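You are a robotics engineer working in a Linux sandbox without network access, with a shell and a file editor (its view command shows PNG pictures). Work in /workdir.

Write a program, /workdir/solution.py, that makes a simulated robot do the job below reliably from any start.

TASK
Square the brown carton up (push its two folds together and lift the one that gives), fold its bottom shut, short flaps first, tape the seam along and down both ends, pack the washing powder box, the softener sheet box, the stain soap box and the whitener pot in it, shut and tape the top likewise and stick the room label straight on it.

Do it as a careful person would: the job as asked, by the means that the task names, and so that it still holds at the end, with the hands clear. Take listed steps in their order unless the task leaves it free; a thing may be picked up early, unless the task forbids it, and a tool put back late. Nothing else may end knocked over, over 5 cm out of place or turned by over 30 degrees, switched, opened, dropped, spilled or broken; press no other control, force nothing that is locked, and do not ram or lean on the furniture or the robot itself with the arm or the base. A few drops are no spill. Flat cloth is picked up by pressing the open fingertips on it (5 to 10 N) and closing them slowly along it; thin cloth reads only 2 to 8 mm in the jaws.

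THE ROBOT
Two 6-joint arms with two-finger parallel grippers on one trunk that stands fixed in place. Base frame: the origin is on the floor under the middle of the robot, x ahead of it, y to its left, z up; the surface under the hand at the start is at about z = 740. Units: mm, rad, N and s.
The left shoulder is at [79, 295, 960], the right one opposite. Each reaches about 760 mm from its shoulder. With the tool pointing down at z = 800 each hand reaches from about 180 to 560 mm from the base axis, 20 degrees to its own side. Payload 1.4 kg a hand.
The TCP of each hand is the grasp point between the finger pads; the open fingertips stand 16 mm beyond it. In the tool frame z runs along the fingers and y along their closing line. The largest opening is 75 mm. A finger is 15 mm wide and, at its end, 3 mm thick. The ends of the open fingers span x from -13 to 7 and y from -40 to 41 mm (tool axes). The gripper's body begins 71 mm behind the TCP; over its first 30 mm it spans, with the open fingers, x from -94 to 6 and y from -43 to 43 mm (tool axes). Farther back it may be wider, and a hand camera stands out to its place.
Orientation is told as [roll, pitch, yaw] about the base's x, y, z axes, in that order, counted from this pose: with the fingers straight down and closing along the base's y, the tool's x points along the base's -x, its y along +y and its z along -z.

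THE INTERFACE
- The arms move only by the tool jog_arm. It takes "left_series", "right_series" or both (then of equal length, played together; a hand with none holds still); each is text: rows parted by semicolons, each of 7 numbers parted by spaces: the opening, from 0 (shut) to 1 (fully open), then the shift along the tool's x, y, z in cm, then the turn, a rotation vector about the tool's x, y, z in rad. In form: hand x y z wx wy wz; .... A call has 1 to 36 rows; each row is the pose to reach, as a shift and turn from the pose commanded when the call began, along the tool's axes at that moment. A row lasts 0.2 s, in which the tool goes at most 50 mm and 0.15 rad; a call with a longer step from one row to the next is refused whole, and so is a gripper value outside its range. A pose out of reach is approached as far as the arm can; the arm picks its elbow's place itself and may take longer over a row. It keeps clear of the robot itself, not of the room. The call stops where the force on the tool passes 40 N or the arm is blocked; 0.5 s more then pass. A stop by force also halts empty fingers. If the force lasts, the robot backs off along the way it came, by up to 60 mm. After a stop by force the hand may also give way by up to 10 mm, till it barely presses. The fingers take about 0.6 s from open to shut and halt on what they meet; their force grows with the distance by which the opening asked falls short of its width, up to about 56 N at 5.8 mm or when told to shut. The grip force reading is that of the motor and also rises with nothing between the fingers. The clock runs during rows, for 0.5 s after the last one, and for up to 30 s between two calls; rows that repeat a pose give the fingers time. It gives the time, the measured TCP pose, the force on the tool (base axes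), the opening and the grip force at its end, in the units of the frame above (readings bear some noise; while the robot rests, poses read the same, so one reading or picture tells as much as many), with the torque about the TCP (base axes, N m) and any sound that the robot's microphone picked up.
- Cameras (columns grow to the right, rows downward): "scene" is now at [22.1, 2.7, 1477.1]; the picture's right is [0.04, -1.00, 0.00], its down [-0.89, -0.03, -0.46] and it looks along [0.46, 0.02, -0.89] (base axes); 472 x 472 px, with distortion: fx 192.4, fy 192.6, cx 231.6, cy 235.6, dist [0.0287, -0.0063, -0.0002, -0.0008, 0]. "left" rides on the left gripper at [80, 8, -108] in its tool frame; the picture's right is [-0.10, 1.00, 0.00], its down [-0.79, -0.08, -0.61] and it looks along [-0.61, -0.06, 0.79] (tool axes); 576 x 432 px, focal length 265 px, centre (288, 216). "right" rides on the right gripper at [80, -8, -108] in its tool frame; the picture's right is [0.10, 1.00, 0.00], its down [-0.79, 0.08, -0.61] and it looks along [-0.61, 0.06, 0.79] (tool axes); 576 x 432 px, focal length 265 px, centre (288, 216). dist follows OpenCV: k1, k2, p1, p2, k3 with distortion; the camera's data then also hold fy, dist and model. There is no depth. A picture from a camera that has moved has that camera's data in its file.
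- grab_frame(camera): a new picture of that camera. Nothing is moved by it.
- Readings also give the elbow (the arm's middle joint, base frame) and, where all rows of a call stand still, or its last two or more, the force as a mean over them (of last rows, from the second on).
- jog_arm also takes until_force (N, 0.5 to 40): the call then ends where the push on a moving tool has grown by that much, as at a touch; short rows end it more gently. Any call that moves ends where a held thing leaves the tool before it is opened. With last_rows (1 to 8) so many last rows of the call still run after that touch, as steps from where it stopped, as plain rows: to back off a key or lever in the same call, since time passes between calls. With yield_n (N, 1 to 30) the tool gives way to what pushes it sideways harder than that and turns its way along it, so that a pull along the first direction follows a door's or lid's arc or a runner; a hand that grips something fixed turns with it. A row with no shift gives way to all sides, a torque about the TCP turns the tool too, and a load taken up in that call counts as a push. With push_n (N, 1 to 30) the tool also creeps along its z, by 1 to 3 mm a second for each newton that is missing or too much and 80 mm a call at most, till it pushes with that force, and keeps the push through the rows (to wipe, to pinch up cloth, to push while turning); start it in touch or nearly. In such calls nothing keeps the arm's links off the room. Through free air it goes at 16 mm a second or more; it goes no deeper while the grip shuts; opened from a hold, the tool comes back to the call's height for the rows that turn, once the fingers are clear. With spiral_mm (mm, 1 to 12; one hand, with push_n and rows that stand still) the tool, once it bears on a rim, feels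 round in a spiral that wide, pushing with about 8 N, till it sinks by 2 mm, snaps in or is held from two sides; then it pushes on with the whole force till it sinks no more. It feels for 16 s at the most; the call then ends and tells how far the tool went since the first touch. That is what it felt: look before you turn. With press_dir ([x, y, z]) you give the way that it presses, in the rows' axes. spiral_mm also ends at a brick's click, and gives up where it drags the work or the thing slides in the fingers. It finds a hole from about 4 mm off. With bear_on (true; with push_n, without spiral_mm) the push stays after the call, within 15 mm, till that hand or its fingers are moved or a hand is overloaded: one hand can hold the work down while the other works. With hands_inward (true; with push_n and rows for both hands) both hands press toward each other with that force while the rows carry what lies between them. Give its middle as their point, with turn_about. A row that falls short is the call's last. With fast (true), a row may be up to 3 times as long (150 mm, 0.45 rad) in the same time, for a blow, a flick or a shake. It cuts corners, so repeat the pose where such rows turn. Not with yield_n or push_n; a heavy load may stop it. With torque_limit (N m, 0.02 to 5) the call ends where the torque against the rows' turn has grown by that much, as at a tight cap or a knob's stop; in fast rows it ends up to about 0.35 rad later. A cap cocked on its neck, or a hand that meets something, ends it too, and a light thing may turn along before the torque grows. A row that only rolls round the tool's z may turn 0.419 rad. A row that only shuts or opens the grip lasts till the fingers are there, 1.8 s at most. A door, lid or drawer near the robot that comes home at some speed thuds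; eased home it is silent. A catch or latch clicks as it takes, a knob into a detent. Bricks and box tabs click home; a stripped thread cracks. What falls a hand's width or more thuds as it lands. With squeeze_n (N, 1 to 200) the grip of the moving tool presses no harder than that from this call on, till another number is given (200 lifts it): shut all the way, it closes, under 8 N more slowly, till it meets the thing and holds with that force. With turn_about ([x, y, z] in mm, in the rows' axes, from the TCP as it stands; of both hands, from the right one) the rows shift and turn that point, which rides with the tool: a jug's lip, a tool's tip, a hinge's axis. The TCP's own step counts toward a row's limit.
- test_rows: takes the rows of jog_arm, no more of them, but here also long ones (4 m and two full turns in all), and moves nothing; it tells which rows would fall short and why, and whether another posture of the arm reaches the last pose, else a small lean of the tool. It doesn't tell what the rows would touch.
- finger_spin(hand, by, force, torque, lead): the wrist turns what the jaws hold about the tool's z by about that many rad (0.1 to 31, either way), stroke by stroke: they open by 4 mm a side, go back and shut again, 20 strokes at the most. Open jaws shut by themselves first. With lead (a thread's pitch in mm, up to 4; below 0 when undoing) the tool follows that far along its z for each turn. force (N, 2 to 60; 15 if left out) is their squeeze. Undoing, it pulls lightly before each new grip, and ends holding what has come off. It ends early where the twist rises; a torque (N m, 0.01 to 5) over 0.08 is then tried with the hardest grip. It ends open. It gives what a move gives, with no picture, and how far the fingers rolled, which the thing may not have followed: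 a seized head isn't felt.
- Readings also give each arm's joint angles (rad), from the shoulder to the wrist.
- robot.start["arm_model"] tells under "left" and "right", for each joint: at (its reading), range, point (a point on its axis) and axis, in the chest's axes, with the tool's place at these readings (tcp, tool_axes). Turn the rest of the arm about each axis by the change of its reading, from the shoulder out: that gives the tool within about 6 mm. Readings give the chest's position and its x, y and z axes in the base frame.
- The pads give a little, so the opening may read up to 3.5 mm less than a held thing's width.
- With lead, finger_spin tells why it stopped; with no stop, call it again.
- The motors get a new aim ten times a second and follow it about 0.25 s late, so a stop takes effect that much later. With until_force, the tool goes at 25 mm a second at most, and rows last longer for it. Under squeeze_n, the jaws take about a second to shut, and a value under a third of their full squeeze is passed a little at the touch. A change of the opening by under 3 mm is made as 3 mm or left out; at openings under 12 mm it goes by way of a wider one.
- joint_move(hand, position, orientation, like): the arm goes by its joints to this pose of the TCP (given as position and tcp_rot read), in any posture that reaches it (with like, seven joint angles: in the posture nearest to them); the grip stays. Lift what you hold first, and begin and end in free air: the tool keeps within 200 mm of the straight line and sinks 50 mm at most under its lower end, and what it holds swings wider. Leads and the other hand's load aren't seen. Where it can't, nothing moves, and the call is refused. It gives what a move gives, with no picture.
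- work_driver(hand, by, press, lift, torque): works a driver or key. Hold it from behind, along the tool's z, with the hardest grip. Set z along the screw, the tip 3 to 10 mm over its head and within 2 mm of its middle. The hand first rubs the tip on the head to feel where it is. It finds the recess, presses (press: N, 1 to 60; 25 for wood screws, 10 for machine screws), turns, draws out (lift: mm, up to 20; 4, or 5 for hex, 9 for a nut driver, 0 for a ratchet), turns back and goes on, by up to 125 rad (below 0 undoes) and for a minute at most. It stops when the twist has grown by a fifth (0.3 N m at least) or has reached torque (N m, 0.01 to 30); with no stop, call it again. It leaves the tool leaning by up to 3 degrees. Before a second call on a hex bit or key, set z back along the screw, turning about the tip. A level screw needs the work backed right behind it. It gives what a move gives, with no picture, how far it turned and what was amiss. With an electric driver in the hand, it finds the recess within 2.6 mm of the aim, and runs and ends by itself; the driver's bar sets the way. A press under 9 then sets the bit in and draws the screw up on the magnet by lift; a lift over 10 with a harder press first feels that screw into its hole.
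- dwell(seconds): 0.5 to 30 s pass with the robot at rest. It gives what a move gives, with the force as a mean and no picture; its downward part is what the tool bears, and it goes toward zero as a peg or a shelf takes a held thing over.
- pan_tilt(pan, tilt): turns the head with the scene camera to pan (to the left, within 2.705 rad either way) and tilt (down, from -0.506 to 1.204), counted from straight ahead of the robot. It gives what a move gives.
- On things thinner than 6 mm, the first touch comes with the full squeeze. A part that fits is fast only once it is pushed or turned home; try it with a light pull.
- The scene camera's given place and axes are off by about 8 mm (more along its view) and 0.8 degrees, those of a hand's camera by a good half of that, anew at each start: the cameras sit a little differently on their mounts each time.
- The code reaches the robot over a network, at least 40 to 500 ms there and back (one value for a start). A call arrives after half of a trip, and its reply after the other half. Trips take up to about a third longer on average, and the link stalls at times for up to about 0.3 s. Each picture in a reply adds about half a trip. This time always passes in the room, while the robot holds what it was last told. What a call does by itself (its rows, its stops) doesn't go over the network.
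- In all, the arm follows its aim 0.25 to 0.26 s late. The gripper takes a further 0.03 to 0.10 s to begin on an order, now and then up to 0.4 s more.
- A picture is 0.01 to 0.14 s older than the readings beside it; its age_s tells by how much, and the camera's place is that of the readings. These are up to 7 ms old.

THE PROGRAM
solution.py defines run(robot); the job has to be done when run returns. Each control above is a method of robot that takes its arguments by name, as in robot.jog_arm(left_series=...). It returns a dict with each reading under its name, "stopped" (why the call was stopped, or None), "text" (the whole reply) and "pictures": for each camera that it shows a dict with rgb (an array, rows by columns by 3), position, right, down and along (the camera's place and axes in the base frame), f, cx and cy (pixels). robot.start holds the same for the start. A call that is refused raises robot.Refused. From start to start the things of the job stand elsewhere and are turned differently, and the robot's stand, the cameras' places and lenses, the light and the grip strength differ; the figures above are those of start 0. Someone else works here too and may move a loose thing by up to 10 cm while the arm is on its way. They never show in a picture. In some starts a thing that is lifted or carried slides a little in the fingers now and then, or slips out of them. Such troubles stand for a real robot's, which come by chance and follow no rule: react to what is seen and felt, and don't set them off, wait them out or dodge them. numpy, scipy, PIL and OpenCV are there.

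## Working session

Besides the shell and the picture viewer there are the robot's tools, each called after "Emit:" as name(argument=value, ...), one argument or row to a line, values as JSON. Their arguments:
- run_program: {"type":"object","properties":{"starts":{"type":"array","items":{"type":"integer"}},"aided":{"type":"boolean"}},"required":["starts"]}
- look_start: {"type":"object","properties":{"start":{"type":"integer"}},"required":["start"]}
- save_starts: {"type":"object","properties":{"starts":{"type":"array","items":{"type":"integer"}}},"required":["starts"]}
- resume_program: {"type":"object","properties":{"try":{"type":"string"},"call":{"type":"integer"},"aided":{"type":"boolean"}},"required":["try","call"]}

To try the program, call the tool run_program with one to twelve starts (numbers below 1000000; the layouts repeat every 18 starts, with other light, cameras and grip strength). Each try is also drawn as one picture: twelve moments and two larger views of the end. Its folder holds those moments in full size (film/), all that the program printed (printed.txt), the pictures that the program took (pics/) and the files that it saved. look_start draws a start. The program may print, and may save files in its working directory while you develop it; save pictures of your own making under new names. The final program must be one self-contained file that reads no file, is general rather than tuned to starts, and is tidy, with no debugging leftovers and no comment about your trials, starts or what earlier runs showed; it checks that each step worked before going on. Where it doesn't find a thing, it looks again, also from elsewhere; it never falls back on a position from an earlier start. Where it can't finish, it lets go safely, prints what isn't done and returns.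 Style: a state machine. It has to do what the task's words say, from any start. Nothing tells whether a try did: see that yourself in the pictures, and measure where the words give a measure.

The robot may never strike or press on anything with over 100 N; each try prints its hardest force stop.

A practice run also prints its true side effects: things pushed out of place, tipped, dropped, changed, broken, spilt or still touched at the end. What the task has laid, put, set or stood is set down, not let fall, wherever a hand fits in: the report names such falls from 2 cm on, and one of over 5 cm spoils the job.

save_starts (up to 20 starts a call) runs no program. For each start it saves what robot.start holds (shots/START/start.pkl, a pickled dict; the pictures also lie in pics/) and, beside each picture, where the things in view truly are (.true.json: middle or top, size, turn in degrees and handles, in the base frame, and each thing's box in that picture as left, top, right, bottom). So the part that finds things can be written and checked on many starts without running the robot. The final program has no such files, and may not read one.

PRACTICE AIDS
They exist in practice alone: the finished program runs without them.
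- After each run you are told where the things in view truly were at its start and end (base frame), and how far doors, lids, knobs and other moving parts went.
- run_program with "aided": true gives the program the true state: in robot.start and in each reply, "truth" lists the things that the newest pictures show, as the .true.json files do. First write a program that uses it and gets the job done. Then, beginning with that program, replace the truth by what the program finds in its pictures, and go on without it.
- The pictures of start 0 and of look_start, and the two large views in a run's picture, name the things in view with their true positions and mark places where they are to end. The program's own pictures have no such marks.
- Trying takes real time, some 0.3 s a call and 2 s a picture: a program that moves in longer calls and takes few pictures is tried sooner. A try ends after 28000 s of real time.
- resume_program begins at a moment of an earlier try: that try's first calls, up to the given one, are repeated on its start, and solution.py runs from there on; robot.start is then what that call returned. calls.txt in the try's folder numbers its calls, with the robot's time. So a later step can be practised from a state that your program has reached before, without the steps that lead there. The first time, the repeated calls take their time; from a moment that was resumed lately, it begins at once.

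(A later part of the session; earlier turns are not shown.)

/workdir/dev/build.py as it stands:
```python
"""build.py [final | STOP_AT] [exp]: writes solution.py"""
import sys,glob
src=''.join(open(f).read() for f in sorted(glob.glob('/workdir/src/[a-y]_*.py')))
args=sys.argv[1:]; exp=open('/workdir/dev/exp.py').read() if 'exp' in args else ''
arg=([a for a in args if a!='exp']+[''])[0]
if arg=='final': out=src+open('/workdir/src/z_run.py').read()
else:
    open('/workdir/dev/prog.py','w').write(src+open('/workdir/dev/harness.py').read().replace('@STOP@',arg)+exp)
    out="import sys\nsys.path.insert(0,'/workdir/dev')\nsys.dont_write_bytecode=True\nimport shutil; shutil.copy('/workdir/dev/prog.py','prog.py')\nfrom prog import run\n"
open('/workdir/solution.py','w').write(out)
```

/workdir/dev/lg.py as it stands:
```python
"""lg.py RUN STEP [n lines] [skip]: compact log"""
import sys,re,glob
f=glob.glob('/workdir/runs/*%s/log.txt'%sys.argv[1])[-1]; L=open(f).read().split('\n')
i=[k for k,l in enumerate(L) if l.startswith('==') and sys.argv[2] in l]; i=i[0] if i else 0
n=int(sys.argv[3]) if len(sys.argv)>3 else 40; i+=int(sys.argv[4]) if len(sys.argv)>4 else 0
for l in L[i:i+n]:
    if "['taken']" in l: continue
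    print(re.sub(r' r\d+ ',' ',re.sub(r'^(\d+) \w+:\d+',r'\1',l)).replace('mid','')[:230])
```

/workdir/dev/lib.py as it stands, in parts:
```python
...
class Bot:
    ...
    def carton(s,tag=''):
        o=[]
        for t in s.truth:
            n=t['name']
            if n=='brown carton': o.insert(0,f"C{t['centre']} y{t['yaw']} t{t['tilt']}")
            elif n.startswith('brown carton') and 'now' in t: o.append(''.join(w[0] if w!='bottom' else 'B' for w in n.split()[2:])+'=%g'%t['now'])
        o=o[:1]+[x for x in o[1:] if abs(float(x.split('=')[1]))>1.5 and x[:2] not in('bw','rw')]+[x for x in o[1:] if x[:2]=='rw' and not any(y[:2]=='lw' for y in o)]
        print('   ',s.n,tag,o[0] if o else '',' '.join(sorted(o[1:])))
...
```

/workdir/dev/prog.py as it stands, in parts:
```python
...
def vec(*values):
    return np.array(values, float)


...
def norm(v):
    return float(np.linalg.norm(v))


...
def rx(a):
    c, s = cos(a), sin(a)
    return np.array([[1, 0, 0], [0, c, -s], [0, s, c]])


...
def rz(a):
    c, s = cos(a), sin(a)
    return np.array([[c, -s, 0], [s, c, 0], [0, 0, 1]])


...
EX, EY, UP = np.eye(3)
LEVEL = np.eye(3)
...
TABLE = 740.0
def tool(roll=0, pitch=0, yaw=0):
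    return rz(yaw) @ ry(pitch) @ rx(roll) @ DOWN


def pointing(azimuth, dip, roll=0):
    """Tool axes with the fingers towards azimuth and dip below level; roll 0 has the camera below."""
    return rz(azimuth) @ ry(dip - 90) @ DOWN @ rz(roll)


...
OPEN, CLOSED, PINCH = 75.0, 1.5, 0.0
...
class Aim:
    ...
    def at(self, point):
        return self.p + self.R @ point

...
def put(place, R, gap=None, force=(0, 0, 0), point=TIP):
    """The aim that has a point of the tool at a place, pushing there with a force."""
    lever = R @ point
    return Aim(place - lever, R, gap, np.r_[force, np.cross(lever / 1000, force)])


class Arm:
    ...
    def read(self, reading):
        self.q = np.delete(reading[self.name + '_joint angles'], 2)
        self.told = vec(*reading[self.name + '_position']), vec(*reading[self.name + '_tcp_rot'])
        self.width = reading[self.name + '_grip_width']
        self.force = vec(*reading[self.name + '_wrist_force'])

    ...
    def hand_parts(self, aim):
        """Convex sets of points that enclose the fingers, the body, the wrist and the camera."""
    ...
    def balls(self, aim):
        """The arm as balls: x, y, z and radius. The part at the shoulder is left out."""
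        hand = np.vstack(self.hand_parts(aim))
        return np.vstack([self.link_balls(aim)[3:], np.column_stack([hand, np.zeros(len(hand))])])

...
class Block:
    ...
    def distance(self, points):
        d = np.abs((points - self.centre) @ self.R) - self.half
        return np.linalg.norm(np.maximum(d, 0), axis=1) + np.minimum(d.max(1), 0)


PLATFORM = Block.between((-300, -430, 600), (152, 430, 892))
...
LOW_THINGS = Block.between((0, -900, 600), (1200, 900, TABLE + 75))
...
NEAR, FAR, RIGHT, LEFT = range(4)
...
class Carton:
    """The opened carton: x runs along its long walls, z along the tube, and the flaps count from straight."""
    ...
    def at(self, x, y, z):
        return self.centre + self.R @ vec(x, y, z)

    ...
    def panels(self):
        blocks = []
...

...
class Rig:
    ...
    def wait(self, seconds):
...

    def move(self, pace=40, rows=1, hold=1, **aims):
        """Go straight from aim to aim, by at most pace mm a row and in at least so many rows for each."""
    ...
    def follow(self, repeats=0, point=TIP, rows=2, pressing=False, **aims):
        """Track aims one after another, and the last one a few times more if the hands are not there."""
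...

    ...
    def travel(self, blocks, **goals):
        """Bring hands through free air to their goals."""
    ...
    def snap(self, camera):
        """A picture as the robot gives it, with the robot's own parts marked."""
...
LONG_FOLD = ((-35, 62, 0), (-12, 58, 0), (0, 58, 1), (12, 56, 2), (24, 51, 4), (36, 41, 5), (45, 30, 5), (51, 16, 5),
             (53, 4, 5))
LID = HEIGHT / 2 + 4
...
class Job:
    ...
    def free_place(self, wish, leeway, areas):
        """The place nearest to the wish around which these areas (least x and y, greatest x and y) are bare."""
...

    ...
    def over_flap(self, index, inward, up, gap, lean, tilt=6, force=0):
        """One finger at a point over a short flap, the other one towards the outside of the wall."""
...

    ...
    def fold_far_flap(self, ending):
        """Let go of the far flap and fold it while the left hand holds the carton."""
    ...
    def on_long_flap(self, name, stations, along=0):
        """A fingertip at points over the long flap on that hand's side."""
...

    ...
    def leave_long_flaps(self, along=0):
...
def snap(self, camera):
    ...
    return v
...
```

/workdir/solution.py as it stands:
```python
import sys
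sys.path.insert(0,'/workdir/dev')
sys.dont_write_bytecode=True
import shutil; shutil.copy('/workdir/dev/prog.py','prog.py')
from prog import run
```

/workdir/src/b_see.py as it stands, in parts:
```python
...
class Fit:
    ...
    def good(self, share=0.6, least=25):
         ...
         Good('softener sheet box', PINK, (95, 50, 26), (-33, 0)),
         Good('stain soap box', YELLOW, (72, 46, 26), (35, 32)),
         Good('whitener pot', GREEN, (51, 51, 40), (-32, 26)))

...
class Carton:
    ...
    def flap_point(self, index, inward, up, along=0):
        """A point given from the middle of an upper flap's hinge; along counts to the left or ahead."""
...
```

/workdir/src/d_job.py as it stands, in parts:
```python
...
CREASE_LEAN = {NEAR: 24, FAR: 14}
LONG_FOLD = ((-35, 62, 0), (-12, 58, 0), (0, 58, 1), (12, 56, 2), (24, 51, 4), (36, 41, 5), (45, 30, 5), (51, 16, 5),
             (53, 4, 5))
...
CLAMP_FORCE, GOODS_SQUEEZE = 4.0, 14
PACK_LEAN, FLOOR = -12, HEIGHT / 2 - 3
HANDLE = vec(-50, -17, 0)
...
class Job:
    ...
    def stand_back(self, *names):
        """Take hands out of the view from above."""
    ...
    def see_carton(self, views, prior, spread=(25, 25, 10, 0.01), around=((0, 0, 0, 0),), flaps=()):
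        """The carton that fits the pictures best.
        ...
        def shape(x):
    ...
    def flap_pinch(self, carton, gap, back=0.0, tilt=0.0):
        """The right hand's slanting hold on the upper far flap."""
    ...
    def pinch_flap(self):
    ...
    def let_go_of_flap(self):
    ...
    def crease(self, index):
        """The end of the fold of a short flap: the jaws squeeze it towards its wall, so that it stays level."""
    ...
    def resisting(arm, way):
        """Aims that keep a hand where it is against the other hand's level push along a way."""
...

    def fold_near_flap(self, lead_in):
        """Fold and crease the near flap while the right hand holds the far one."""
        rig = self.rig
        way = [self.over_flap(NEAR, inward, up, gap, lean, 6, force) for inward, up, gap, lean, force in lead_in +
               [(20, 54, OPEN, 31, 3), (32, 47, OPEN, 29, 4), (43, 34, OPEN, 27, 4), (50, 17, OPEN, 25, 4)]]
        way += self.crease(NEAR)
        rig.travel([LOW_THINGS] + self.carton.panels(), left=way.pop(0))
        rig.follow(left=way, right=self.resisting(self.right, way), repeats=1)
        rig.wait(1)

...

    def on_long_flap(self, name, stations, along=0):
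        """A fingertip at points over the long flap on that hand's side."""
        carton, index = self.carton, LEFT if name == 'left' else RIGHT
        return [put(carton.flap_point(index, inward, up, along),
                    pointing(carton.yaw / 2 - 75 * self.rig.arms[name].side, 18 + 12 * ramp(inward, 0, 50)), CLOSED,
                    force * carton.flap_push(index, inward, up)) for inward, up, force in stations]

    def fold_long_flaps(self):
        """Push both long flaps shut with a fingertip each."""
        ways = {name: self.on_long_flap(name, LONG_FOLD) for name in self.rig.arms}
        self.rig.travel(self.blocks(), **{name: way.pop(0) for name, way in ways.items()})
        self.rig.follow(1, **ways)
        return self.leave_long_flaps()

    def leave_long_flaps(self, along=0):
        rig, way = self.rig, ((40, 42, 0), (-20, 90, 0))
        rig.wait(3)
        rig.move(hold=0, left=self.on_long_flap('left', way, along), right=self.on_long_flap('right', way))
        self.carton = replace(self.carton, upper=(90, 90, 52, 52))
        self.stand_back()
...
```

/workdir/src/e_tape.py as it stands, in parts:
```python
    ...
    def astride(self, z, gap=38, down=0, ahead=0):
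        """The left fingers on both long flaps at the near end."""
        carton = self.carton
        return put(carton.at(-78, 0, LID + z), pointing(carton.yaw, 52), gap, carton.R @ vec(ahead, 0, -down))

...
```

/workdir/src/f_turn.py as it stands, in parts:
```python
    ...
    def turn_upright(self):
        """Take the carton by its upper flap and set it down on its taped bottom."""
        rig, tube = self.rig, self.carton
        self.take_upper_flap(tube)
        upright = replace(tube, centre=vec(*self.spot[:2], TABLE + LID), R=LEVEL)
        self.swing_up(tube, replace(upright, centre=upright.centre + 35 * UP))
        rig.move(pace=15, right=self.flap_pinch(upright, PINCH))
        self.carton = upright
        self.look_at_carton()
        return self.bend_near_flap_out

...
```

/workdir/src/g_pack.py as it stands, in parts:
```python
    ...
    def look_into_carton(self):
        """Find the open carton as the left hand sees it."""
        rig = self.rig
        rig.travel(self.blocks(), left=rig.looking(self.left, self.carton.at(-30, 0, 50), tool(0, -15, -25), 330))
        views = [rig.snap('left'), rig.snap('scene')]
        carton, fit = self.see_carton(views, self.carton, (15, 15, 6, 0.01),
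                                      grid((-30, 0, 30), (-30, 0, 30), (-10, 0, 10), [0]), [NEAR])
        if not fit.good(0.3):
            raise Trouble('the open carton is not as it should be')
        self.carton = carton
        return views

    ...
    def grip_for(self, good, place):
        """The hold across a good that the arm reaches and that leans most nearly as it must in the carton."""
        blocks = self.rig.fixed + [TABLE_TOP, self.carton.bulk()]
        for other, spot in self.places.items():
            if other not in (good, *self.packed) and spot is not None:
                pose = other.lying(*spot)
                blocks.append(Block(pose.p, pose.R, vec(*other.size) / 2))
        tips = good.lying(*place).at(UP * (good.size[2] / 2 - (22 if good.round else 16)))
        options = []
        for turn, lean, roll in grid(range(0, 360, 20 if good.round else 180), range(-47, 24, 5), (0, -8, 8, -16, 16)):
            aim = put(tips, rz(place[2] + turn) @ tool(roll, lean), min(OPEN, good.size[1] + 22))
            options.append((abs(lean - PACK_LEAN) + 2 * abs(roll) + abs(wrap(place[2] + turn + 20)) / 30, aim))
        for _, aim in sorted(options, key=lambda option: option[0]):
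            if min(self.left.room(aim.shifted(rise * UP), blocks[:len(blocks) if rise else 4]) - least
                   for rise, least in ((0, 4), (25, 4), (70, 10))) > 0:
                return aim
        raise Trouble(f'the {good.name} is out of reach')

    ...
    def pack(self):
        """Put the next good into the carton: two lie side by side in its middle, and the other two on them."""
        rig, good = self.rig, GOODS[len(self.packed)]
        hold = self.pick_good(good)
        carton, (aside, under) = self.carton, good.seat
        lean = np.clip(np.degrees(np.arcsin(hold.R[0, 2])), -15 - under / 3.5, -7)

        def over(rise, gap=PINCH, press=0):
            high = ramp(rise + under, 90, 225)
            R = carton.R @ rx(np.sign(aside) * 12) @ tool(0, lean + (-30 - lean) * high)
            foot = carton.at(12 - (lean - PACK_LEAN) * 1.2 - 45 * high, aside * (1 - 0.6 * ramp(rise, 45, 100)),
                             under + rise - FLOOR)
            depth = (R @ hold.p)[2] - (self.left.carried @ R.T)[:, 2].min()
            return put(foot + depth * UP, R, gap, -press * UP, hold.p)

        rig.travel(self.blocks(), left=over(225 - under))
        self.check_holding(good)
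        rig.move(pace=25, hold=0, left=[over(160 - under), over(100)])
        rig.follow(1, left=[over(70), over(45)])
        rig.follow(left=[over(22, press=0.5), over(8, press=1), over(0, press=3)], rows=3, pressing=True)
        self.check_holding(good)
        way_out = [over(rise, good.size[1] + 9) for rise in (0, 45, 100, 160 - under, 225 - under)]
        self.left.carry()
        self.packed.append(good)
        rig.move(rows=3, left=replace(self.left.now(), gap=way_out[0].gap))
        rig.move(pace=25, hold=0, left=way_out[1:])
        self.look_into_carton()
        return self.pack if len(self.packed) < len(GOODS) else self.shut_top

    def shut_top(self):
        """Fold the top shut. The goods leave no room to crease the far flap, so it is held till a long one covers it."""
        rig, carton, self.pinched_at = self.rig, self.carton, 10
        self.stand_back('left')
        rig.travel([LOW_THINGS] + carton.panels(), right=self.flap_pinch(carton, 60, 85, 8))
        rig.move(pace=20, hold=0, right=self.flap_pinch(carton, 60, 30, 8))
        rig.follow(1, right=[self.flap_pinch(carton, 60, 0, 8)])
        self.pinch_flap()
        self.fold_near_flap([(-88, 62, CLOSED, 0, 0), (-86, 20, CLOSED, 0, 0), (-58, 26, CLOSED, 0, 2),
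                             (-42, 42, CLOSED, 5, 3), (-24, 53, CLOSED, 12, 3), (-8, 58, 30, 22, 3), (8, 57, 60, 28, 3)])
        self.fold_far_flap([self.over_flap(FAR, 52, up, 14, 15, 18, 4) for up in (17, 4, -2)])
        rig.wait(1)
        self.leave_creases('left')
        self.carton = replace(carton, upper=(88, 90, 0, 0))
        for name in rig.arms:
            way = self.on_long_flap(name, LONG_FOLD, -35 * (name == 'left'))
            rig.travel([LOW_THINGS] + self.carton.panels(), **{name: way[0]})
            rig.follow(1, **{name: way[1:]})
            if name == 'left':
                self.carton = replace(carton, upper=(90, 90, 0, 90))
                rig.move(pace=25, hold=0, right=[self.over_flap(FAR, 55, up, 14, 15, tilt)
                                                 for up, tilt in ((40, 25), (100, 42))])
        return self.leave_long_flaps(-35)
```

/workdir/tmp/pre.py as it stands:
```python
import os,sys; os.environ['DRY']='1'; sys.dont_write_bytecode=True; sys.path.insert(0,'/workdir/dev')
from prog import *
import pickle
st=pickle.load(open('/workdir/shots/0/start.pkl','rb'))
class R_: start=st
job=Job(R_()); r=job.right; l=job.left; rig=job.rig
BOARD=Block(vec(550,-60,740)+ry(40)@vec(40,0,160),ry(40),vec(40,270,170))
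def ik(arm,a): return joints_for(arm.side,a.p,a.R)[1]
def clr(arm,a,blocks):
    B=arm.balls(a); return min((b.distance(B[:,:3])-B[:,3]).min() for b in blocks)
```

View /workdir/tmp/m.jpg

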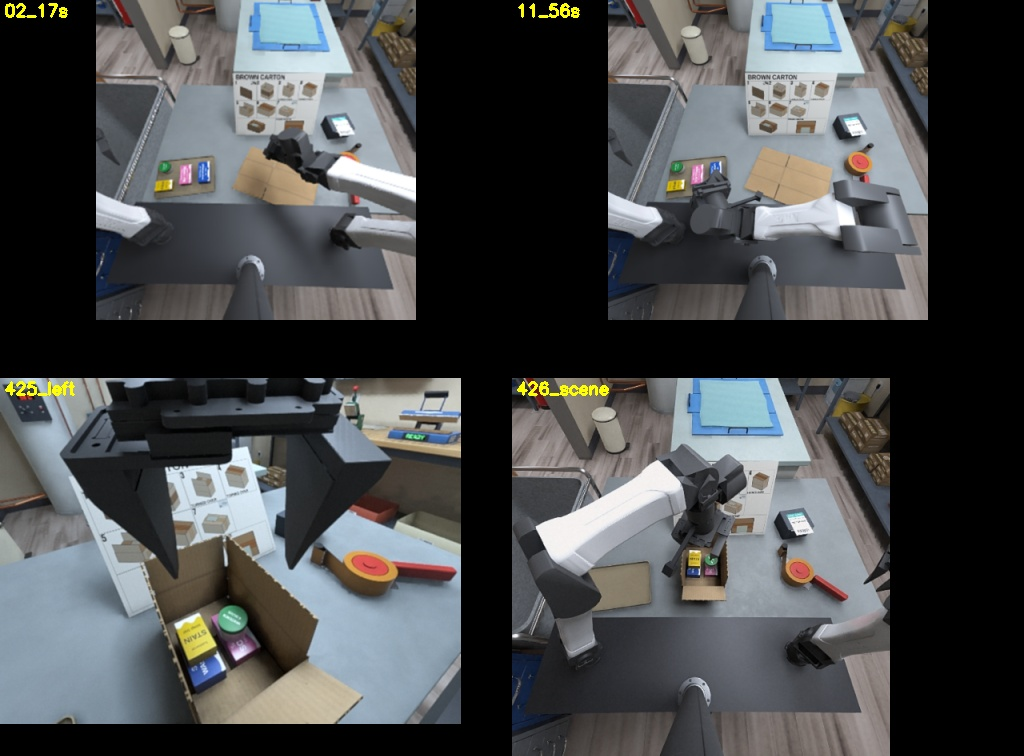

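```bash
cd /workdir && cat > tmp/s1.py <<'E'
exec(open('/workdir/tmp/pre.py').read())
def pair(a,b):
    A,B=l.balls(a),r.balls(b); D=np.linalg.norm(A[:,None,:3]-B[None,:,:3],axis=2)-A[:,None,3]-B[None,:,3]; i,j=np.unravel_index(D.argmin(),D.shape)
    nm=lambda k:('link%d'%k if k<18 else 'finger' if k<90 else 'body' if k<117 else 'wrist' if k<149 else 'cam')
    return '%d %s-%s'%(D.min(),nm(i),nm(j))
for psi in (0,-15):
  job.carton=C=Carton(vec(410,-20,TABLE+LID),rz(psi))
  for tilt,lean in ((18,15),(26,15),(26,5),(33,5)):
    b=job.over_flap(FAR,52,-2,14,lean,tilt)
    o=[pair(job.over_flap(NEAR,*x),b) for x in ((20,-36,28,24),(46,-35,OPEN,24),(53,25,OPEN,24),(70,95,OPEN,27,42),(30,95,OPEN,35,30))]
    print(psi,tilt,lean,'ik %.2f'%ik(r,b),o,[min((pair(a,b) for a in job.on_long_flap('left',LONG_FOLD,al)),key=lambda s:int(s.split()[0])) for al in (-35,-60)])
  for dip in (52,60,66):
    for az in (0,-15,-30):
      a=put(C.at(-78,0,LID),pointing(psi+az,dip),38); print('   astride',psi,dip,az,'%.2f %d'%(ik(l,a),clr(l,a,[PLATFORM])),end='')
    print()
E
python tmp/s1.py
```

```text
0 18 15 ik 0.95 ['100 body-body', '76 finger-body', '52 finger-body', '26 finger-body', '66 finger-body'] ['27 finger-body', '43 body-body']
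0 26 15 ik 1.01 ['99 body-body', '78 finger-body', '53 finger-body', '28 finger-body', '68 finger-body'] ['39 finger-body', '53 finger-body']
0 26 5 ik 0.80 ['117 body-body', '96 finger-body', '73 finger-body', '49 finger-body', '88 finger-body'] ['48 body-body', '59 body-body']
0 33 5 ik 0.90 ['116 body-body', '97 finger-body', '75 finger-body', '52 finger-body', '92 finger-body'] ['57 body-body', '67 body-body']
   astride 0 52 0 0.98 9   astride 0 52 -15 1.03 13   astride 0 52 -30 0.95 29
   astride 0 60 0 0.94 23   astride 0 60 -15 1.09 26   astride 0 60 -30 1.11 38
   astride 0 66 0 0.84 40   astride 0 66 -15 0.95 43   astride 0 66 -30 1.02 53
-15 18 15 ik 1.01 ['100 body-body', '76 finger-body', '52 finger-body', '26 finger-body', '66 finger-body'] ['30 finger-body', '48 body-body']
-15 26 15 ik 1.17 ['99 body-body', '78 finger-body', '53 finger-body', '28 finger-body', '68 finger-body'] ['41 finger-body', '56 finger-body']
-15 26 5 ik 0.95 ['117 body-body', '96 finger-body', '73 finger-body', '49 finger-body', '88 finger-body'] ['53 body-body', '65 body-body']
-15 33 5 ik 1.10 ['116 body-body', '97 finger-body', '75 finger-body', '52 finger-body', '92 finger-body'] ['62 body-body', '73 body-body']
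   astride -15 52 0 0.95 16   astride -15 52 -15 0.88 31   astride -15 52 -30 0.85 57
   astride -15 60 0 1.10 28   astride -15 60 -15 1.05 41   astride -15 60 -30 1.02 64
   astride -15 66 0 0.98 44   astride -15 66 -15 1.05 55   astride -15 66 -30 1.07 75
```

```bash
cd /workdir && python - <<'E'
s=open('src/g_pack.py').read()
s=s.replace("self.fold_far_flap([self.over_flap(FAR, 52, up, 14, 15, 18, 4) for up in (17, 4, -2)])","self.fold_far_flap([self.over_flap(FAR, 52, up, 14, lean, tilt, 4)\n                            for up, lean, tilt in ((17, 11, 21), (4, 7, 25), (-2, 5, 28))])")
s=s.replace("-35 * (name","-50 * (name").replace("leave_long_flaps(-35)","leave_long_flaps(-50)").replace("""self.over_flap(FAR, 55, up, 14, 15, tilt)
                                                 for up, tilt in ((40, 25), (100, 42))])""","""self.over_flap(FAR, 55, up, 14, lean, tilt)
                                                 for up, lean, tilt in ((40, 8, 30), (100, 15, 42))])""")
open('src/g_pack.py','w').write(s)
s=open('src/e_tape.py').read()
s=s.replace("""        return put(carton.at(-78, 0, LID + z), pointing(carton.yaw, 52), gap, carton.R @ vec(ahead, 0, -down))""","""        return put(carton.at(-78, 0, LID + z), pointing(carton.yaw, 57 if self.packed else 52), gap,
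                   carton.R @ vec(ahead, 0, -down))""")
open('src/e_tape.py','w').write(s)
s=open('src/f_turn.py').read()
s=s.replace("upright = replace(tube, centre=vec(*self.spot[:2], TABLE + LID), R=LEVEL)","""place = self.free_place(vec(408, -20), (0, 40), [(-125, -115, 125, 115)])
        upright = replace(tube, centre=vec(*place, TABLE + LID), R=rz(-15))""")
open('src/f_turn.py','w').write(s)
E
python dev/build.py && for n in 4 5; do FROM=turn_upright python dev/dry2.py $n 2>&1 | cut -c1-130 | uniq | head -50; done
```

```text
    plan take_uppe:1229 ['right'] spare -2
    bend_near:1694 l ik 0.01@14/16 [0.76, 0.64, 1.05, 1.53, 1.41, -1.07]
    leave_cre:1340 arms 50
    shut_top:1851 arms 53
    shut_top:1851 arms 50
    tape_far_:1572 arms 51
    tape_seam:1592 arms 39
    roll:1532 r room 8
get_ready@0 calibrate@5 place_flat@39 open_carton@48 stand_up@74 square_up@81 fold_short_flaps@91 fold_long_flaps@125 take_gun@138
    plan take_uppe:1229 ['right'] spare -2
    bend_near:1694 l ik 0.01@14/16 [0.76, 0.64, 1.05, 1.53, 1.41, -1.07]
    pack:1819 l room 8
    plan pick_good:1779 ['left'] spare -2
    pack:1819 l ik 0.00@4/28 [-0.08, 1.25, 0.26, 0.98, 1.56, -0.02]; l room 3
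    plan pick_good:1779 ['left'] spare -9
    pick_good:1779 l ik 0.03@20/30 [-0.05, 1.13, 0.42, 0.92, 1.07, -0.4]
    pack:1819 l ik 0.00@7/41 [-0.23, 1.27, 0.26, 1.02, 0.96, -0.56]
    leave_cre:1340 arms 50
    shut_top:1851 arms 53
    shut_top:1851 arms 50
    tape_far_:1572 arms 51
    tape_seam:1592 arms 39
    roll:1532 r room 8
    drag_gun:1427 r room 6
    drag_gun:1428 r room 6
    let_go_of:1419 r room 6
get_ready@0 calibrate@6 place_flat@38 open_carton@46 stand_up@72 square_up@79 fold_short_flaps@89 fold_long_flaps@123 take_gun@136
```

```bash
cd /workdir && python - <<'E'
s=open('src/e_tape.py').read()
s=s.replace("pointing(carton.yaw, 57 if self.packed else 52), gap","pointing(carton.yaw - 12 * bool(self.packed), 52), gap")
open('src/e_tape.py','w').write(s)
E
python dev/build.py && for n in 4; do FROM=turn_upright python dev/dry2.py $n 2>&1 | cut -c1-130 | uniq | head -50; done
```

```text
    plan take_uppe:1229 ['right'] spare -2
    bend_near:1694 l ik 0.01@14/16 [0.76, 0.64, 1.05, 1.53, 1.41, -1.07]
    leave_cre:1340 arms 50
    shut_top:1851 arms 53
    shut_top:1851 arms 50
    tape_seam:1592 arms 53
    roll:1532 r room 8
get_ready@0 calibrate@5 place_flat@39 open_carton@48 stand_up@74 square_up@81 fold_short_flaps@91 fold_long_flaps@125 take_gun@138
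```

Emit:
resume_program(
  try="096_start4",
  call=260,
  aided=true,
)

```text
start 4: the program ran to its end; ended at 892 s after 257 calls; force stops 1, the hardest at 42 N; side effects: kit carton back is still touched; kit carton back top is still touched; kit gun is still touched; picture: runs/102_start4/film.png
truly, at the start (base frame, mm): brown carton middle [338.0, -48.0, 742.0], turned -110.0 degrees; washing powder box middle [328.0, 229.0, 760.0], turned 9.0 degrees; brown carton inside top [299.0, -34.0, 818.0], turned -110.0 degrees; softener sheet box middle [315.0, 313.0, 757.0], turned 9.0 degrees; stain soap box middle [259.0, 397.0, 757.0], turned 9.0 degrees; whitener pot middle [344.0, 410.0, 764.0], turned 9.0 degrees; room label middle [580.0, -457.0, 815.0], turned -79.0 degrees; brown carton left wall middle [350.0, -15.0, 748.0], turned to 2.0 degrees (shut 90.0, open 0.0); brown carton back wall middle [287.0, -189.0, 751.0], turned to 178.0 degrees (shut 90.0, open 0.0); brown carton front bottom flap middle [257.0, -19.0, 742.0], turned to 0.0 degrees (shut 90.0, open 0.0); brown carton left bottom flap middle [273.0, 13.0, 748.0], turned to 0.0 degrees (shut 90.0, open 0.0); brown carton front top flap middle [419.0, -78.0, 742.0], turned to 0.0 degrees (shut 90.0, open 0.0); brown carton left top flap middle [428.0, -43.0, 748.0], turned to 0.0 degrees (shut 90.0, open 0.0); brown carton back bottom flap middle [206.0, -160.0, 751.0], turned to 0.0 degrees (shut 90.0, open 0.0); brown carton back top flap middle [368.0, -219.0, 751.0], turned to 0.0 degrees (shut 90.0, open 0.0); goods tray middle [315.0, 316.0, 746.0], turned 9.0 degrees
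truly, at the end (base frame, mm): brown carton middle [325.0, -81.0, 790.0], turned -84.0 degrees; washing powder box middle [284.0, -105.0, 762.0], turned -90.0 degrees; brown carton inside top [249.0, -90.0, 748.0], turned -84.0 degrees; softener sheet box middle [216.0, -110.0, 759.0], turned -83.0 degrees; stain soap box middle [279.0, -93.0, 791.0], turned -1.0 degrees; whitener pot middle [218.0, -9.0, 772.0], turned 5.0 degrees; room label middle [580.0, -457.0, 815.0], turned -79.0 degrees; red tape gun middle [348.0, 11.0, 906.0], turned -14.0 degrees; brown carton front top flap middle [320.0, -82.0, 876.0], turned to 8.2 degrees (shut 90.0, open 0.0); brown carton left top flap middle [243.0, -19.0, 835.0], turned to 88.8 degrees (shut 90.0, open 0.0); brown carton left wall middle [237.0, 18.0, 790.0], turned to 87.4 degrees (shut 90.0, open 0.0); brown carton back top flap middle [174.0, -104.0, 876.0], turned to 0.8 degrees (shut 90.0, open 0.0); brown carton left bottom flap middle [243.0, -19.0, 746.0], turned to 89.7 degrees (shut 90.0, open 0.0); brown carton front bottom flap middle [287.0, -85.0, 742.0], turned to 89.9 degrees (shut 90.0, open 0.0); brown carton right top flap middle [256.0, -173.0, 856.0], turned to 55.1 degrees (shut 90.0, open 0.0); carton leaflet middle [664.0, -112.0, 873.0], turned -88.0 degrees
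truly, parts that move: brown carton left wall turns from 90 (shut) to 0 (open) degrees: 2 at the start, 2 to 89 on the way, 87.4 at the end; brown carton back wall turns from 90 (shut) to 0 (open) degrees: 178 at the start, 91 to 178 on the way, 91 at the end; brown carton front bottom flap turns from 90 (shut) to 0 (open) degrees: 0 at the start, 0 to 90.3 on the way, 89.9 at the end; brown carton left bottom flap turns from 90 (shut) to 0 (open) degrees: 0 at the start, 0 to 90 on the way, 89.7 at the end; brown carton front top flap turns from 90 (shut) to 0 (open) degrees: 0 at the start, -1.5 to 8.3 on the way, 8.2 at the end; brown carton left top flap turns from 90 (shut) to 0 (open) degrees: 0 at the start, -101.3 to 146.8 on the way, 88.8 at the end; brown carton back bottom flap turns from 90 (shut) to 0 (open) degrees: 0 at the start, 0 to 90.4 on the way, 90 at the end; brown carton back top flap turns from 90 (shut) to 0 (open) degrees: 0 at the start, -1.1 to 3.2 on the way, 0.8 at the end
resume 096_start4/ck_260_turn_upright.sig 0.002
TROUBLE 517 tape_seam the arm was stopped: stopped in row 2 (right hand): the force on the tool passed its limit at 42 N (the readings are from after the stop); the commanded pose is now the measured one F(325,-81,790) L(237,18,790) y-84 t90 fBf=89 ftf=8 lBf=89 ltf=88 lw=87 rtf=55
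turn_upright@260 bend_near_flap_out@267 pack@285 pack@309 pack@330 pack@352 shut_top@371 take_gun@439 tape_far_end@450 tape_seam@490 end@517 clock 892 real 888 F(325,-81,790) L(237,18,790) y-84 t90 fBf=89 ftf=8 lBf=89 ltf=88 lw=87 rtf=55
```

```bash
cd /workdir && python dev/lg.py 102 shut_top 75 | cut -c1-190
```

```text
Traceback (most recent call last):
  File "/workdir/dev/lg.py", line 3, in <module>
    f=glob.glob('/workdir/runs/*%s/log.txt'%sys.argv[1])[-1]; L=open(f).read().split('\n')
      ~~~~~~~~~~~~~~~~~~~~~~~~~~~~~~~~~~~~~~~~~~~~~~~~~~^^^^
IndexError: list index out of range
```

```bash
cd /workdir && cat dev/lg.py; python dev/lg.py 102_start4 shut_top 75 | cut -c1-190
```

```text
"""lg.py RUN STEP [n lines] [skip]: compact log"""
import sys,re,glob
f=glob.glob('/workdir/runs/*%s/log.txt'%sys.argv[1])[-1]; L=open(f).read().split('\n')
i=[k for k,l in enumerate(L) if l.startswith('==') and sys.argv[2] in l]; i=i[0] if i else 0
n=int(sys.argv[3]) if len(sys.argv)>3 else 40; i+=int(sys.argv[4]) if len(sys.argv)>4 else 0
for l in L[i:i+n]:
    if "['taken']" in l: continue
    print(re.sub(r' r\d+ ',' ',re.sub(r'^(\d+) \w+:\d+',r'\1',l)).replace('mid','')[:230])
== 371 shut_top clock 681
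373 r[503,-27,969] e[-2,-2,2] w60 F11 (392,-19,790) y-13 t90 bBf=90 lw=89 rBf=89 rtf=-2
374 r[496,-26,918] e[-2,-2,5] w60 F4 (392,-19,790) y-13 t90 bBf=90 fBf=90 lw=89 rBf=89 rtf=-2
375 r[491,-25,884] e[-3,-3,1] w60 F3 (392,-19,790) y-13 t90 bBf=90 fBf=90 lw=89 rBf=89 rtf=-2
376 r[497,-23,886] e[1,-2,3] w60 F10 (392,-19,790) y-13 t90 bBf=90 fBf=90 lw=89 rBf=89 rtf=-2
377 r[500,-22,886] e[4,-1,3] w3 F6 (380,-8,790) y-17 t89 bBf=90 fBf=90 lw=89 rBf=89 rtf=-7
378 l[200,80,902] e[-1,0,0] w2 F7 (380,-8,790) y-17 t90 ltf=-57 lw=89 rBf=89 rtf=-7
379 l[198,85,859] e[-4,6,-1] w2 F3 r[500,-22,887] e[0,0,0] w3 F10 (381,-9,791) y-17 t89 lBf=89 ltf=-57 lw=89 rBf=89 rtf=-6
380 l[223,77,871] e[-10,8,5] w2 F10 r[503,-24,887] e[3,-2,0] w3 F7 (384,-11,790) y-17 t89 lBf=89 ltf=-45 lw=89 rBf=89 rtf=-6
381 l[251,69,888] e[-1,7,8] w2 F4 r[502,-24,886] e[4,-3,0] w3 F7 (384,-11,790) y-17 t89 lBf=89 ltf=-20 lw=89 rBf=89 rtf=-6
382 l[274,60,890] e[7,2,4] w2 F5 r[501,-24,885] e[5,-4,-1] w3 F10 (383,-10,790) y-16 t90 lBf=89 lw=89 rBf=89 rtf=-6
383 l[265,62,889] e[2,2,1] w30 F5 r[497,-19,885] e[1,0,-2] w3 F8 (379,-6,790) y-16 t90 lBf=89 ltf=7 lw=89 rBf=89 rtf=-6
384 l[269,60,883] e[3,0,3] w60 F4 r[496,-17,887] e[-2,4,-1] w3 F7 (378,-6,790) y-16 t90 lBf=89 ltf=22 lw=89 rBf=89 rtf=-6
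385 l[278,57,877] e[6,-3,5] w74 F5 r[496,-20,886] e[-4,4,-1] w3 F8 (377,-7,790) y-16 t89 lBf=89 ltf=33 lw=89 rBf=89 rtf=-7
386 l[288,56,867] e[6,-4,3] w74 F6 r[496,-21,886] e[-6,4,-2] w3 F8 (376,-8,791) y-16 t89 fBf=90 lBf=89 ltf=44 lw=89 rBf=89 rtf=-7
387 l[296,53,856] e[5,-6,2] w75 F6 r[497,-20,887] e[-8,5,-1] w3 F8 (376,-8,791) y-16 t89 fBf=90 lBf=89 ltf=57 lw=89 rBf=89 rtf=-8
388 l[300,53,841] e[4,-6,3] w75 F6 r[498,-21,886] e[-8,6,-2] w3 F12 (377,-7,790) y-16 t90 fBf=90 lBf=89 ltf=70 lw=89 rtf=-8
389 l[300,54,821] e[0,-5,-1] w75 F6 r[499,-21,886] e[-9,6,-2] w3 F11 (377,-7,790) y-16 t90 bBf=90 fBf=90 lBf=89 ltf=88 lw=89 rtf=-8
390 l[294,59,799] e[-8,0,-7] w75 F5 r[500,-22,885] e[-9,6,-3] w3 F13 (377,-8,790) y-16 t90 bBf=90 fBf=90 lBf=89 ltf=110 lw=89 rtf=-9
  # 391 ["left hand out of reach, approached as far as the arm can: row 1 (row 1: the arm would meet the robot's body; short by 3.0 mm and 0.0 rad)"]
391 l[293,60,795] e[-9,2,1] w75 F4 r[502,-24,885] e[-7,4,-4] w3 F15 (378,-9,790) y-16 t90 bBf=90 fBf=90 lBf=89 ltf=115 lw=89 rtf=-9
392 l[300,59,798] e[-4,4,4] w59 F5 r[503,-26,884] e[-4,1,-5] w3 F3 (380,-9,790) y-16 t90 bBf=90 fBf=90 lBf=89 ltf=116 lw=89 rtf=-8
393 l[297,61,798] e[-3,7,4] w41 F3 r[503,-24,884] e[-2,1,-6] w3 F3 (383,-9,790) y-16 t90 bBf=90 fBf=90 lBf=89 ltf=130 lw=89 rtf=-8
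394 l[294,61,797] e[-4,10,3] w30 F4 r[505,-23,885] e[1,0,-6] w3 F12 (384,-10,790) y-16 t90 bBf=90 fBf=90 lBf=89 ltf=142 lw=89 rtf=-7
  # 395 ['stopped in row 1 (left hand): the held thing left the tool; the commanded pose is now the measured one']
396 l[293,60,796] e[-5,12,1] w28 F11 r[505,-24,885] e[3,-1,-7] w3 F11 (385,-10,790) y-16 t90 bBf=90 fBf=90 lBf=89 ltf=145 lw=89 rtf=-7
397 dwell  (385,-10,790) y-16 t90 bBf=90 fBf=90 lBf=89 ltf=145 lw=89 rtf=-7
398 r[504,-24,883] e[-1,0,-2] w30 F9 (385,-10,790) y-16 t90 bBf=90 fBf=90 lBf=89 ltf=145 lw=89 rtf=-5
399 r[497,-88,923] e[2,-3,-4] w30 F3 (385,-11,790) y-16 t90 bBf=90 fBf=90 lBf=89 ltf=145 lw=89 rtf=-5
400 r[512,-71,901] e[-2,0,1] w14 F9 (385,-11,790) y-16 t90 bBf=90 fBf=90 lBf=89 ltf=145 lw=89 rtf=-5
401 r[505,-68,899] e[7,-1,-1] w14 F10 l[293,61,796] e[-5,11,2] w28 F10 (385,-11,790) y-16 t90 bBf=90 fBf=90 lBf=89 ltf=145 lw=89
402 r[484,-67,897] e[7,-4,-2] w13 F11 l[297,60,797] e[-2,10,3] w28 F6 (385,-13,790) y-17 t90 bBf=90 fBf=90 lBf=89 ltf=145 lw=89 rtf=15
403 r[466,-66,890] e[6,-8,-7] w13 F12 l[297,60,797] e[0,10,3] w28 F6 (384,-15,790) y-18 t90 bBf=90 fBf=90 lBf=89 ltf=145 lw=89 rtf=28
404 r[449,-61,892] e[0,-6,-2] w13 F7 l[297,60,797] e[1,10,4] w28 F4 (383,-17,790) y-19 t90 fBf=90 lBf=89 ltf=145 lw=89 rtf=39
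405 r[435,-56,877] e[-5,0,-2] w13 F8 l[296,60,797] e[2,10,4] w28 F3 (383,-17,790) y-19 t90 fBf=90 lBf=89 ltf=145 lw=89 rtf=57
406 r[428,-55,859] e[-9,1,-2] w14 F6 l[294,59,796] e[2,9,4] w28 F5 (383,-17,790) y-19 t90 fBf=90 lBf=89 ltf=146 lw=89 rtf=72
407 r[428,-56,843] e[-13,-1,-4] w14 F7 l[294,59,796] e[2,8,3] w28 F6 (383,-17,790) y-19 t90 lBf=89 ltf=146 lw=89 rBf=89 rtf=85
408 r[430,-57,837] e[-15,-3,-5] w14 F6 l[294,59,796] e[2,7,3] w28 F5 (383,-17,790) y-19 t90 bBf=90 lBf=89 ltf=146 lw=89 rBf=89 rtf=90
409 r[431,-56,835] e[-18,-4,-8] w14 F11 l[294,59,796] e[2,7,3] w28 F5 (383,-17,790) y-19 t90 bBf=90 lBf=89 ltf=146 lw=89 rBf=89 rtf=92
410 dwell  (383,-17,790) y-19 t90 bBf=90 lBf=89 ltf=146 lw=89 rBf=89 rtf=92
411 l[301,54,793] e[3,-1,3] w75 F5 (383,-17,790) y-19 t90 fBf=90 lBf=89 ltf=117 lw=89 rBf=89 rtf=92
412 l[321,36,915] e[3,4,-3] w75 F5 (383,-17,790) y-19 t90 bBf=90 ltf=89 lw=89 rBf=89 rtf=92
413 joint_move  
414 l[358,109,899] e[-2,1,-3] w12 F4 (383,-17,790) y-19 t90 bBf=90 fBf=90 ltf=89 lw=89 rBf=89 rtf=92
415 l[353,86,897] e[-1,1,-1] w2 F4 (383,-17,790) y-19 t90 bBf=90 fBf=90 ltf=89 lw=89 rBf=89 rtf=92
416 l[350,75,895] e[-1,1,-4] w2 F5 (379,-22,790) y-16 t90 bBf=90 fBf=90 ftf=4 ltf=88 lw=89 rBf=89 rtf=92
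417 l[345,61,897] e[-4,-1,-2] w2 F6 (371,-30,790) y-11 t90 bBf=90 fBf=90 ftf=4 ltf=88 lw=89 rBf=89 rtf=92
418 l[336,50,886] e[-12,-1,-7] w2 F6 (367,-39,790) y-5 t90 bBf=90 fBf=90 ftf=4 ltf=88 lw=89 rBf=89 rtf=92
419 l[333,42,871] e[-18,2,-15] w2 F7 (364,-46,790) y-2 t90 bBf=90 fBf=90 ftf=4 ltf=88 lw=89 rBf=89 rtf=92
420 l[336,37,860] e[-18,8,-21] w2 F8 (363,-51,790) y1 t90 bBf=90 fBf=90 ftf=3 ltf=88 lw=89 rBf=89 rtf=92
421 l[335,35,845] e[-20,15,-28] w2 F9 (363,-54,790) y3 t90 bBf=90 fBf=90 ltf=88 lw=89 rBf=89 rtf=92
422 l[336,34,833] e[-21,22,-34] w2 F9 (363,-55,790) y3 t90 bBf=90 fBf=90 ltf=88 lw=89 rBf=89 rtf=92
423 l[339,25,840] e[-18,20,-34] w2 F6 (361,-64,790) y7 t90 bBf=90 fBf=90 ltf=88 lw=89 rBf=89 rtf=92
424 r[433,-49,940] e[-1,-2,-2] w14 F7 (361,-64,790) y8 t90 fBf=90 lBf=89 ltf=88 lw=89 rBf=89 rtf=54
425 joint_move  
426 r[353,-110,911] e[-2,5,9] w1 F7 (361,-65,790) y8 t90 btf=2 fBf=90 lBf=89 ltf=88 lw=89 rBf=89 rtf=54
427 r[359,-89,905] e[-1,3,7] w1 F7 (362,-65,790) y8 t90 fBf=90 lBf=89 ltf=88 lw=89 rBf=89 rtf=54
428 r[366,-79,903] e[2,3,9] w1 F7 (362,-65,790) y8 t90 fBf=90 lBf=89 ltf=88 lw=89 rBf=89 rtf=54
429 r[366,-67,897] e[0,4,8] w1 F7 (362,-66,790) y8 t90 bBf=90 fBf=90 lBf=89 ltf=88 lw=89 rtf=54
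430 r[367,-55,887] e[-2,5,3] w1 F7 (362,-66,790) y8 t90 bBf=90 fBf=90 ltf=88 lw=89 rtf=54
431 r[368,-45,875] e[-5,5,-1] w1 F6 (362,-66,790) y8 t90 bBf=90 fBf=90 ltf=88 lw=89 rtf=54
432 r[368,-42,857] e[-10,0,-11] w1 F6 (362,-66,790) y8 t90 bBf=90 fBf=90 ltf=88 lw=89 rtf=54
433 r[367,-41,840] e[-16,-9,-22] w1 F7 (362,-66,790) y8 t90 bBf=90 fBf=90 lBf=89 ltf=88 lw=89 rtf=54
434 r[373,-39,834] e[-17,-15,-26] w1 F8 (362,-66,790) y8 t90 bBf=90 fBf=90 ltf=88 lw=89 rBf=89 rtf=54
435 r[374,-38,834] e[-18,-20,-32] w1 F8 (362,-66,790) y8 t90 bBf=90 btf=3 fBf=90 ltf=88 lw=89 rBf=89 rtf=54
436 dwell  (362,-66,790) y8 t90 bBf=90 btf=3 fBf=90 ltf=88 lw=89 rBf=89 rtf=54
437 l[363,97,926] e[7,4,-4] w2 F5 r[366,-103,930] e[7,-3,0] w1 F4 (362,-66,790) y8 t90 bBf=90 lBf=89 ltf=88 lw=89 rtf=54
   fit see_carto:1216 [-21.4   6.5   3.5  -0. ] 6 / 99 (362,-66,790) y8 t90 bBf=90 ltf=88 lw=89 rtf=54
   seen [360.1  -2.6 792. ] yaw -10.7 corner 90.0 [90,90,52,52] wash[372,-29,762]y4t3 soft[378,-97,759]y10t3 stai[369,-29,791]y96t3 whit[357,-105,791]y41t3
== 439 take_gun clock 780
   fit see_gun:1380 [ 346.1 -440.2   45.8] 88 / 130 (362,-66,790) y8 t90 fBf=90 ltf=88 lw=89 rBf=89 rtf=54
442 r[327,-483,821] e[-1,1,0] w75 F3 (362,-66,790) y8 t90 fBf=90 lw=89 rtf=54
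```

```bash
cd /workdir && cat > tmp/s1.py <<'E'
exec(open('/workdir/tmp/pre.py').read())
C=Carton(vec(400,-20,TABLE+LID),rz(-15),upper=(-55,0,0,0),lower=(90,)*4)
P=C.panels(); P=[P[i] for i in (0,1,3,4)]
for z in (760,785,795):
  print('z',z,' x:',list(range(-20,41,10)))
  for lean in (-4,-8,-12,-16,-20,-25,-30):
    o=[]
    for x in range(-20,41,10):
        a=put(C.at(x,35,z-C.centre[2]),C.R@rx(12)@tool(0,lean),55)
        pts=np.vstack([np.vstack([(p[:,None]*t+p[None]*(1-t)).reshape(-1,3) for t in (0,.25,.5)]) for p in l.hand_parts(a)])
        o.append('%3d/%3d'%(min(b.distance(pts).min() for b in P[:2]),min(b.distance(pts).min() for b in P[2:])))
    print(lean,' '.join(o),'%.2f'%ik(l,a))
E
python tmp/s1.py
```

```text
z 760  x: [-20, -10, 0, 10, 20, 30, 40]
-4  14/ 42  20/ 32  25/ 22  31/ 12  39/  2  46/  2  53/  0 -0.01
-8   4/ 49  10/ 39  15/ 29  21/ 19  28/  9  35/  0  42/  2 0.26
-12   0/ 56   0/ 46   5/ 36  11/ 26  17/ 16  24/  6  30/  0 0.52
-16   0/ 64   0/ 54   0/ 44   1/ 34   7/ 24  13/ 14  18/  4 0.69
-20   0/ 72   0/ 62   0/ 52   0/ 42   0/ 32   1/ 22   6/ 12 0.83
-25   0/ 82   0/ 72   0/ 62   0/ 52   0/ 42   0/ 32   0/ 22 0.99
-30   0/ 92   0/ 82   0/ 72   0/ 62   0/ 52   0/ 42   0/ 32 1.12
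z 785  x: [-20, -10, 0, 10, 20, 30, 40]
-4  34/ 42  40/ 32  46/ 22  52/ 12  57/  2  63/  2  70/  0 -0.06
-8  24/ 49  30/ 39  36/ 29  42/ 19  47/  9  53/  0  60/  2 0.20
-12  14/ 56  20/ 46  26/ 36  31/ 26  37/ 16  43/  6  49/  0 0.46
-16   4/ 64  10/ 54  16/ 44  21/ 34  27/ 24  33/ 14  39/  4 0.62
-20   0/ 72   0/ 62   4/ 52  10/ 42  15/ 32  21/ 22  27/ 12 0.76
-25   0/ 82   0/ 72   0/ 62   0/ 52   0/ 42   6/ 32  12/ 22 0.92
-30   0/ 92   0/ 82   0/ 72   0/ 62   0/ 52   0/ 42   0/ 32 1.08
z 795  x: [-20, -10, 0, 10, 20, 30, 40]
-4  42/ 42  48/ 32  54/ 22  60/ 12  65/  2  71/  2  77/  0 -0.09
-8  33/ 49  38/ 39  44/ 29  50/ 19  55/  9  61/  0  67/  2 0.17
-12  22/ 56  28/ 46  34/ 36  40/ 26  45/ 16  51/  6  57/  0 0.44
-16  12/ 64  18/ 54  24/ 44  30/ 34  35/ 24  41/ 14  47/  4 0.59
-20   1/ 72   6/ 62  12/ 52  18/ 42  23/ 32  29/ 22  35/ 12 0.73
-25   0/ 82   0/ 72   0/ 62   3/ 52   9/ 42  14/ 32  20/ 22 0.89
-30   0/ 92   0/ 82   0/ 72   0/ 62   0/ 52   0/ 42   5/ 32 1.05
```

```bash
cd /workdir && python - <<'E'
s=open('src/g_pack.py').read()
a=s.index("    def shut_top(self):")
s=s[:a]+'''    def shut_top(self):
        """Take hold of the far flap again, and fold the top like the bottom."""
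        rig, self.pinched_at = self.rig, 10
        self.stand_back('left')
        rig.travel([LOW_THINGS] + self.carton.panels(), right=self.flap_pinch(self.carton, 60, 85, 8))
        rig.move(pace=20, hold=0, right=self.flap_pinch(self.carton, 60, 30, 8))
        rig.follow(1, right=[self.flap_pinch(self.carton, 60, 0, 8)])
        self.pinch_flap()
        self.look_into_carton()
        return self.fold_short_flaps
'''
s=s.replace("""            aim = put(tips, rz(place[2] + turn) @ tool(roll, lean), min(OPEN, good.size[1] + 22))
""","""            Y = rz(place[2] + turn)
            aim = put(tips + Y @ EX * (good.size[0] - good.size[1]) / 5, Y @ tool(roll, lean),
                      min(OPEN, good.size[1] + 22))
""")
s=s.replace("-15 - under / 3.5, -7)","-12 - under / 6, -7)")
s=s.replace("carton.at(12 - (lean - PACK_LEAN) * 1.2 - 45 * high, aside","carton.at(2 - 35 * high, aside")
open('src/g_pack.py','w').write(s)
s=open('src/b_see.py').read()
s=s.replace("(72, 46, 26), (35, 32))","(72, 46, 26), (-33, 26))").replace("(51, 51, 40), (-32, 26))","(51, 51, 40), (34, 32))")
open('src/b_see.py','w').write(s)
s=open('src/d_job.py').read()
s=s.replace("PACK_LEAN, FLOOR = -12,","PACK_LEAN, FLOOR = -11,")
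a=s.index("    def fold_near_flap(self, lead_in):"); b=s.index("    def on_long_flap(")
s=s[:a]+'''    def fold_near_flap(self):
        """Fold and crease the near flap while the right hand holds the far one."""
        rig = self.rig
        stations = FOLD_FROM_OUTSIDE if self.carton.upper[NEAR] < -20 else FOLD_FROM_UPRIGHT
        way = [self.over_flap(NEAR, inward, up, gap, lean, 6, force) for inward, up, gap, lean, force in stations]
        way += self.crease(NEAR)
        rig.travel([LOW_THINGS] + self.carton.panels(), left=way.pop(0))
        rig.follow(left=way, right=self.resisting(self.right, way), repeats=1)
        rig.wait(1)

    def fold_far_flap(self):
        """Let go of the far flap, and fold and crease it while the left hand holds the carton."""
        rig = self.rig
        self.let_go_of_flap()
        rig.move(right=[self.over_flap(FAR, -30, 92, 14, 15, 48), self.over_flap(FAR, -28, 58, 14, 15, 35)])
        way = [self.over_flap(FAR, inward, up, gap, 15, tilt, force) for inward, up, gap, tilt, force in
               ((-12, 58, 14, 35, 0), (5, 57, 14, 33, 2), (20, 54, 14, 30, 3), (32, 47, 14, 25, 4),
                (43, 34, 14, 18, 4), (50, 17, 45, 11, 4))] + self.crease(FAR)
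        rig.follow(right=way, left=self.resisting(self.left, way), repeats=1)

    def leave_creases(self):
        ends = dict(left=NEAR, right=FAR)
        self.rig.move(rows=4, **{name: self.over_flap(index, 46, -35, OPEN, CREASE_LEAN[index])
                                 for name, index in ends.items()})
        self.rig.move(pace=25, hold=0, **{name: [self.over_flap(index, 53, 25, OPEN, CREASE_LEAN[index]),
                                                 self.over_flap(index, 70, 95, OPEN, CREASE_LEAN[index] + 3, 42)]
                                          for name, index in ends.items()})

    def fold_short_flaps(self):
        self.fold_near_flap()
        self.fold_far_flap()
        self.rig.wait(8)
        self.leave_creases()
        self.carton = replace(self.carton, upper=(88, 88, 0, 0))
        self.stand_back()
        self.carton, fit = self.see_carton([self.rig.snap('scene')], self.carton, (20, 20, 10, 0.01 if self.packed else 8))
        return self.fold_long_flaps

'''+s[b:]
s=s.replace("""LONG_FOLD = (""","""# A finger's way over the near flap: inward, up, opening, lean and force.
FOLD_DOWN = ((20, 54, OPEN, 31, 3), (32, 47, OPEN, 29, 4), (43, 34, OPEN, 27, 4), (50, 17, OPEN, 25, 4))
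FOLD_FROM_UPRIGHT = ((-35, 62, OPEN, 35, 0), (-8, 58, OPEN, 35, 0), (8, 57, OPEN, 33, 2)) + FOLD_DOWN
FOLD_FROM_OUTSIDE = ((-88, 62, CLOSED, 0, 0), (-86, 20, CLOSED, 0, 0), (-58, 26, CLOSED, 0, 2), (-42, 42, CLOSED, 5, 3),
                     (-24, 53, CLOSED, 12, 3), (-8, 58, 30, 22, 3), (8, 57, 60, 28, 3)) + FOLD_DOWN
LONG_FOLD = (""",1)
s=s.replace("def on_long_flap(self, name, stations, along=0):","def on_long_flap(self, name, stations):").replace("carton.flap_point(index, inward, up, along),\n                    pointing","carton.flap_point(index, inward, up),\n                    pointing")
s=s.replace("""        return self.leave_long_flaps()

    def leave_long_flaps(self, along=0):
        rig, way = self.rig, ((40, 42, 0), (-20, 90, 0))
        rig.wait(3)
        rig.move(hold=0, left=self.on_long_flap('left', way, along), right=self.on_long_flap('right', way))
""","""        rig = self.rig
        rig.wait(3)
        rig.move(hold=0, **{name: self.on_long_flap(name, ((40, 42, 0), (-20, 90, 0))) for name in rig.arms})
""")
open('src/d_job.py','w').write(s)
s=open('src/f_turn.py').read()
s=s.replace("self.free_place(vec(408, -20), (0, 40), [(-125, -115, 125, 115)])","self.free_place(vec(420, -20), (10, 40), [(-140, -115, 125, 115)])")
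open('src/f_turn.py','w').write(s)
E
python dev/build.py && for n in 4; do FROM=turn_upright python dev/dry2.py $n 2>&1 | cut -c1-130 | uniq | head -30; done; python - <<'E'
import cv2
im=cv2.imread('/workdir/runs/101_start4/film.png'); print(im.shape); h=im.shape[0]
cv2.imwrite('/workdir/tmp/m.jpg',im[int(h*.58):])
E
```

```text
    plan take_uppe:1234 ['right'] spare -2
    bend_near:1697 l ik -0.03@15/17 [0.74, 0.69, 0.97, 1.56, 1.41, -1.09]
    fold_long:1371 arms 42
    fold_long:1371 arms 30
    fold_long:1371 arms 26
    fold_long:1374 arms 53
    hover:1514 r room 2
    hover:1514 r room 5
    tape_seam:1595 arms 53
get_ready@0 calibrate@5 place_flat@39 open_carton@48 stand_up@74 square_up@81 fold_short_flaps@91 fold_long_flaps@125 take_gun@138
(1000, 1280, 3)
```

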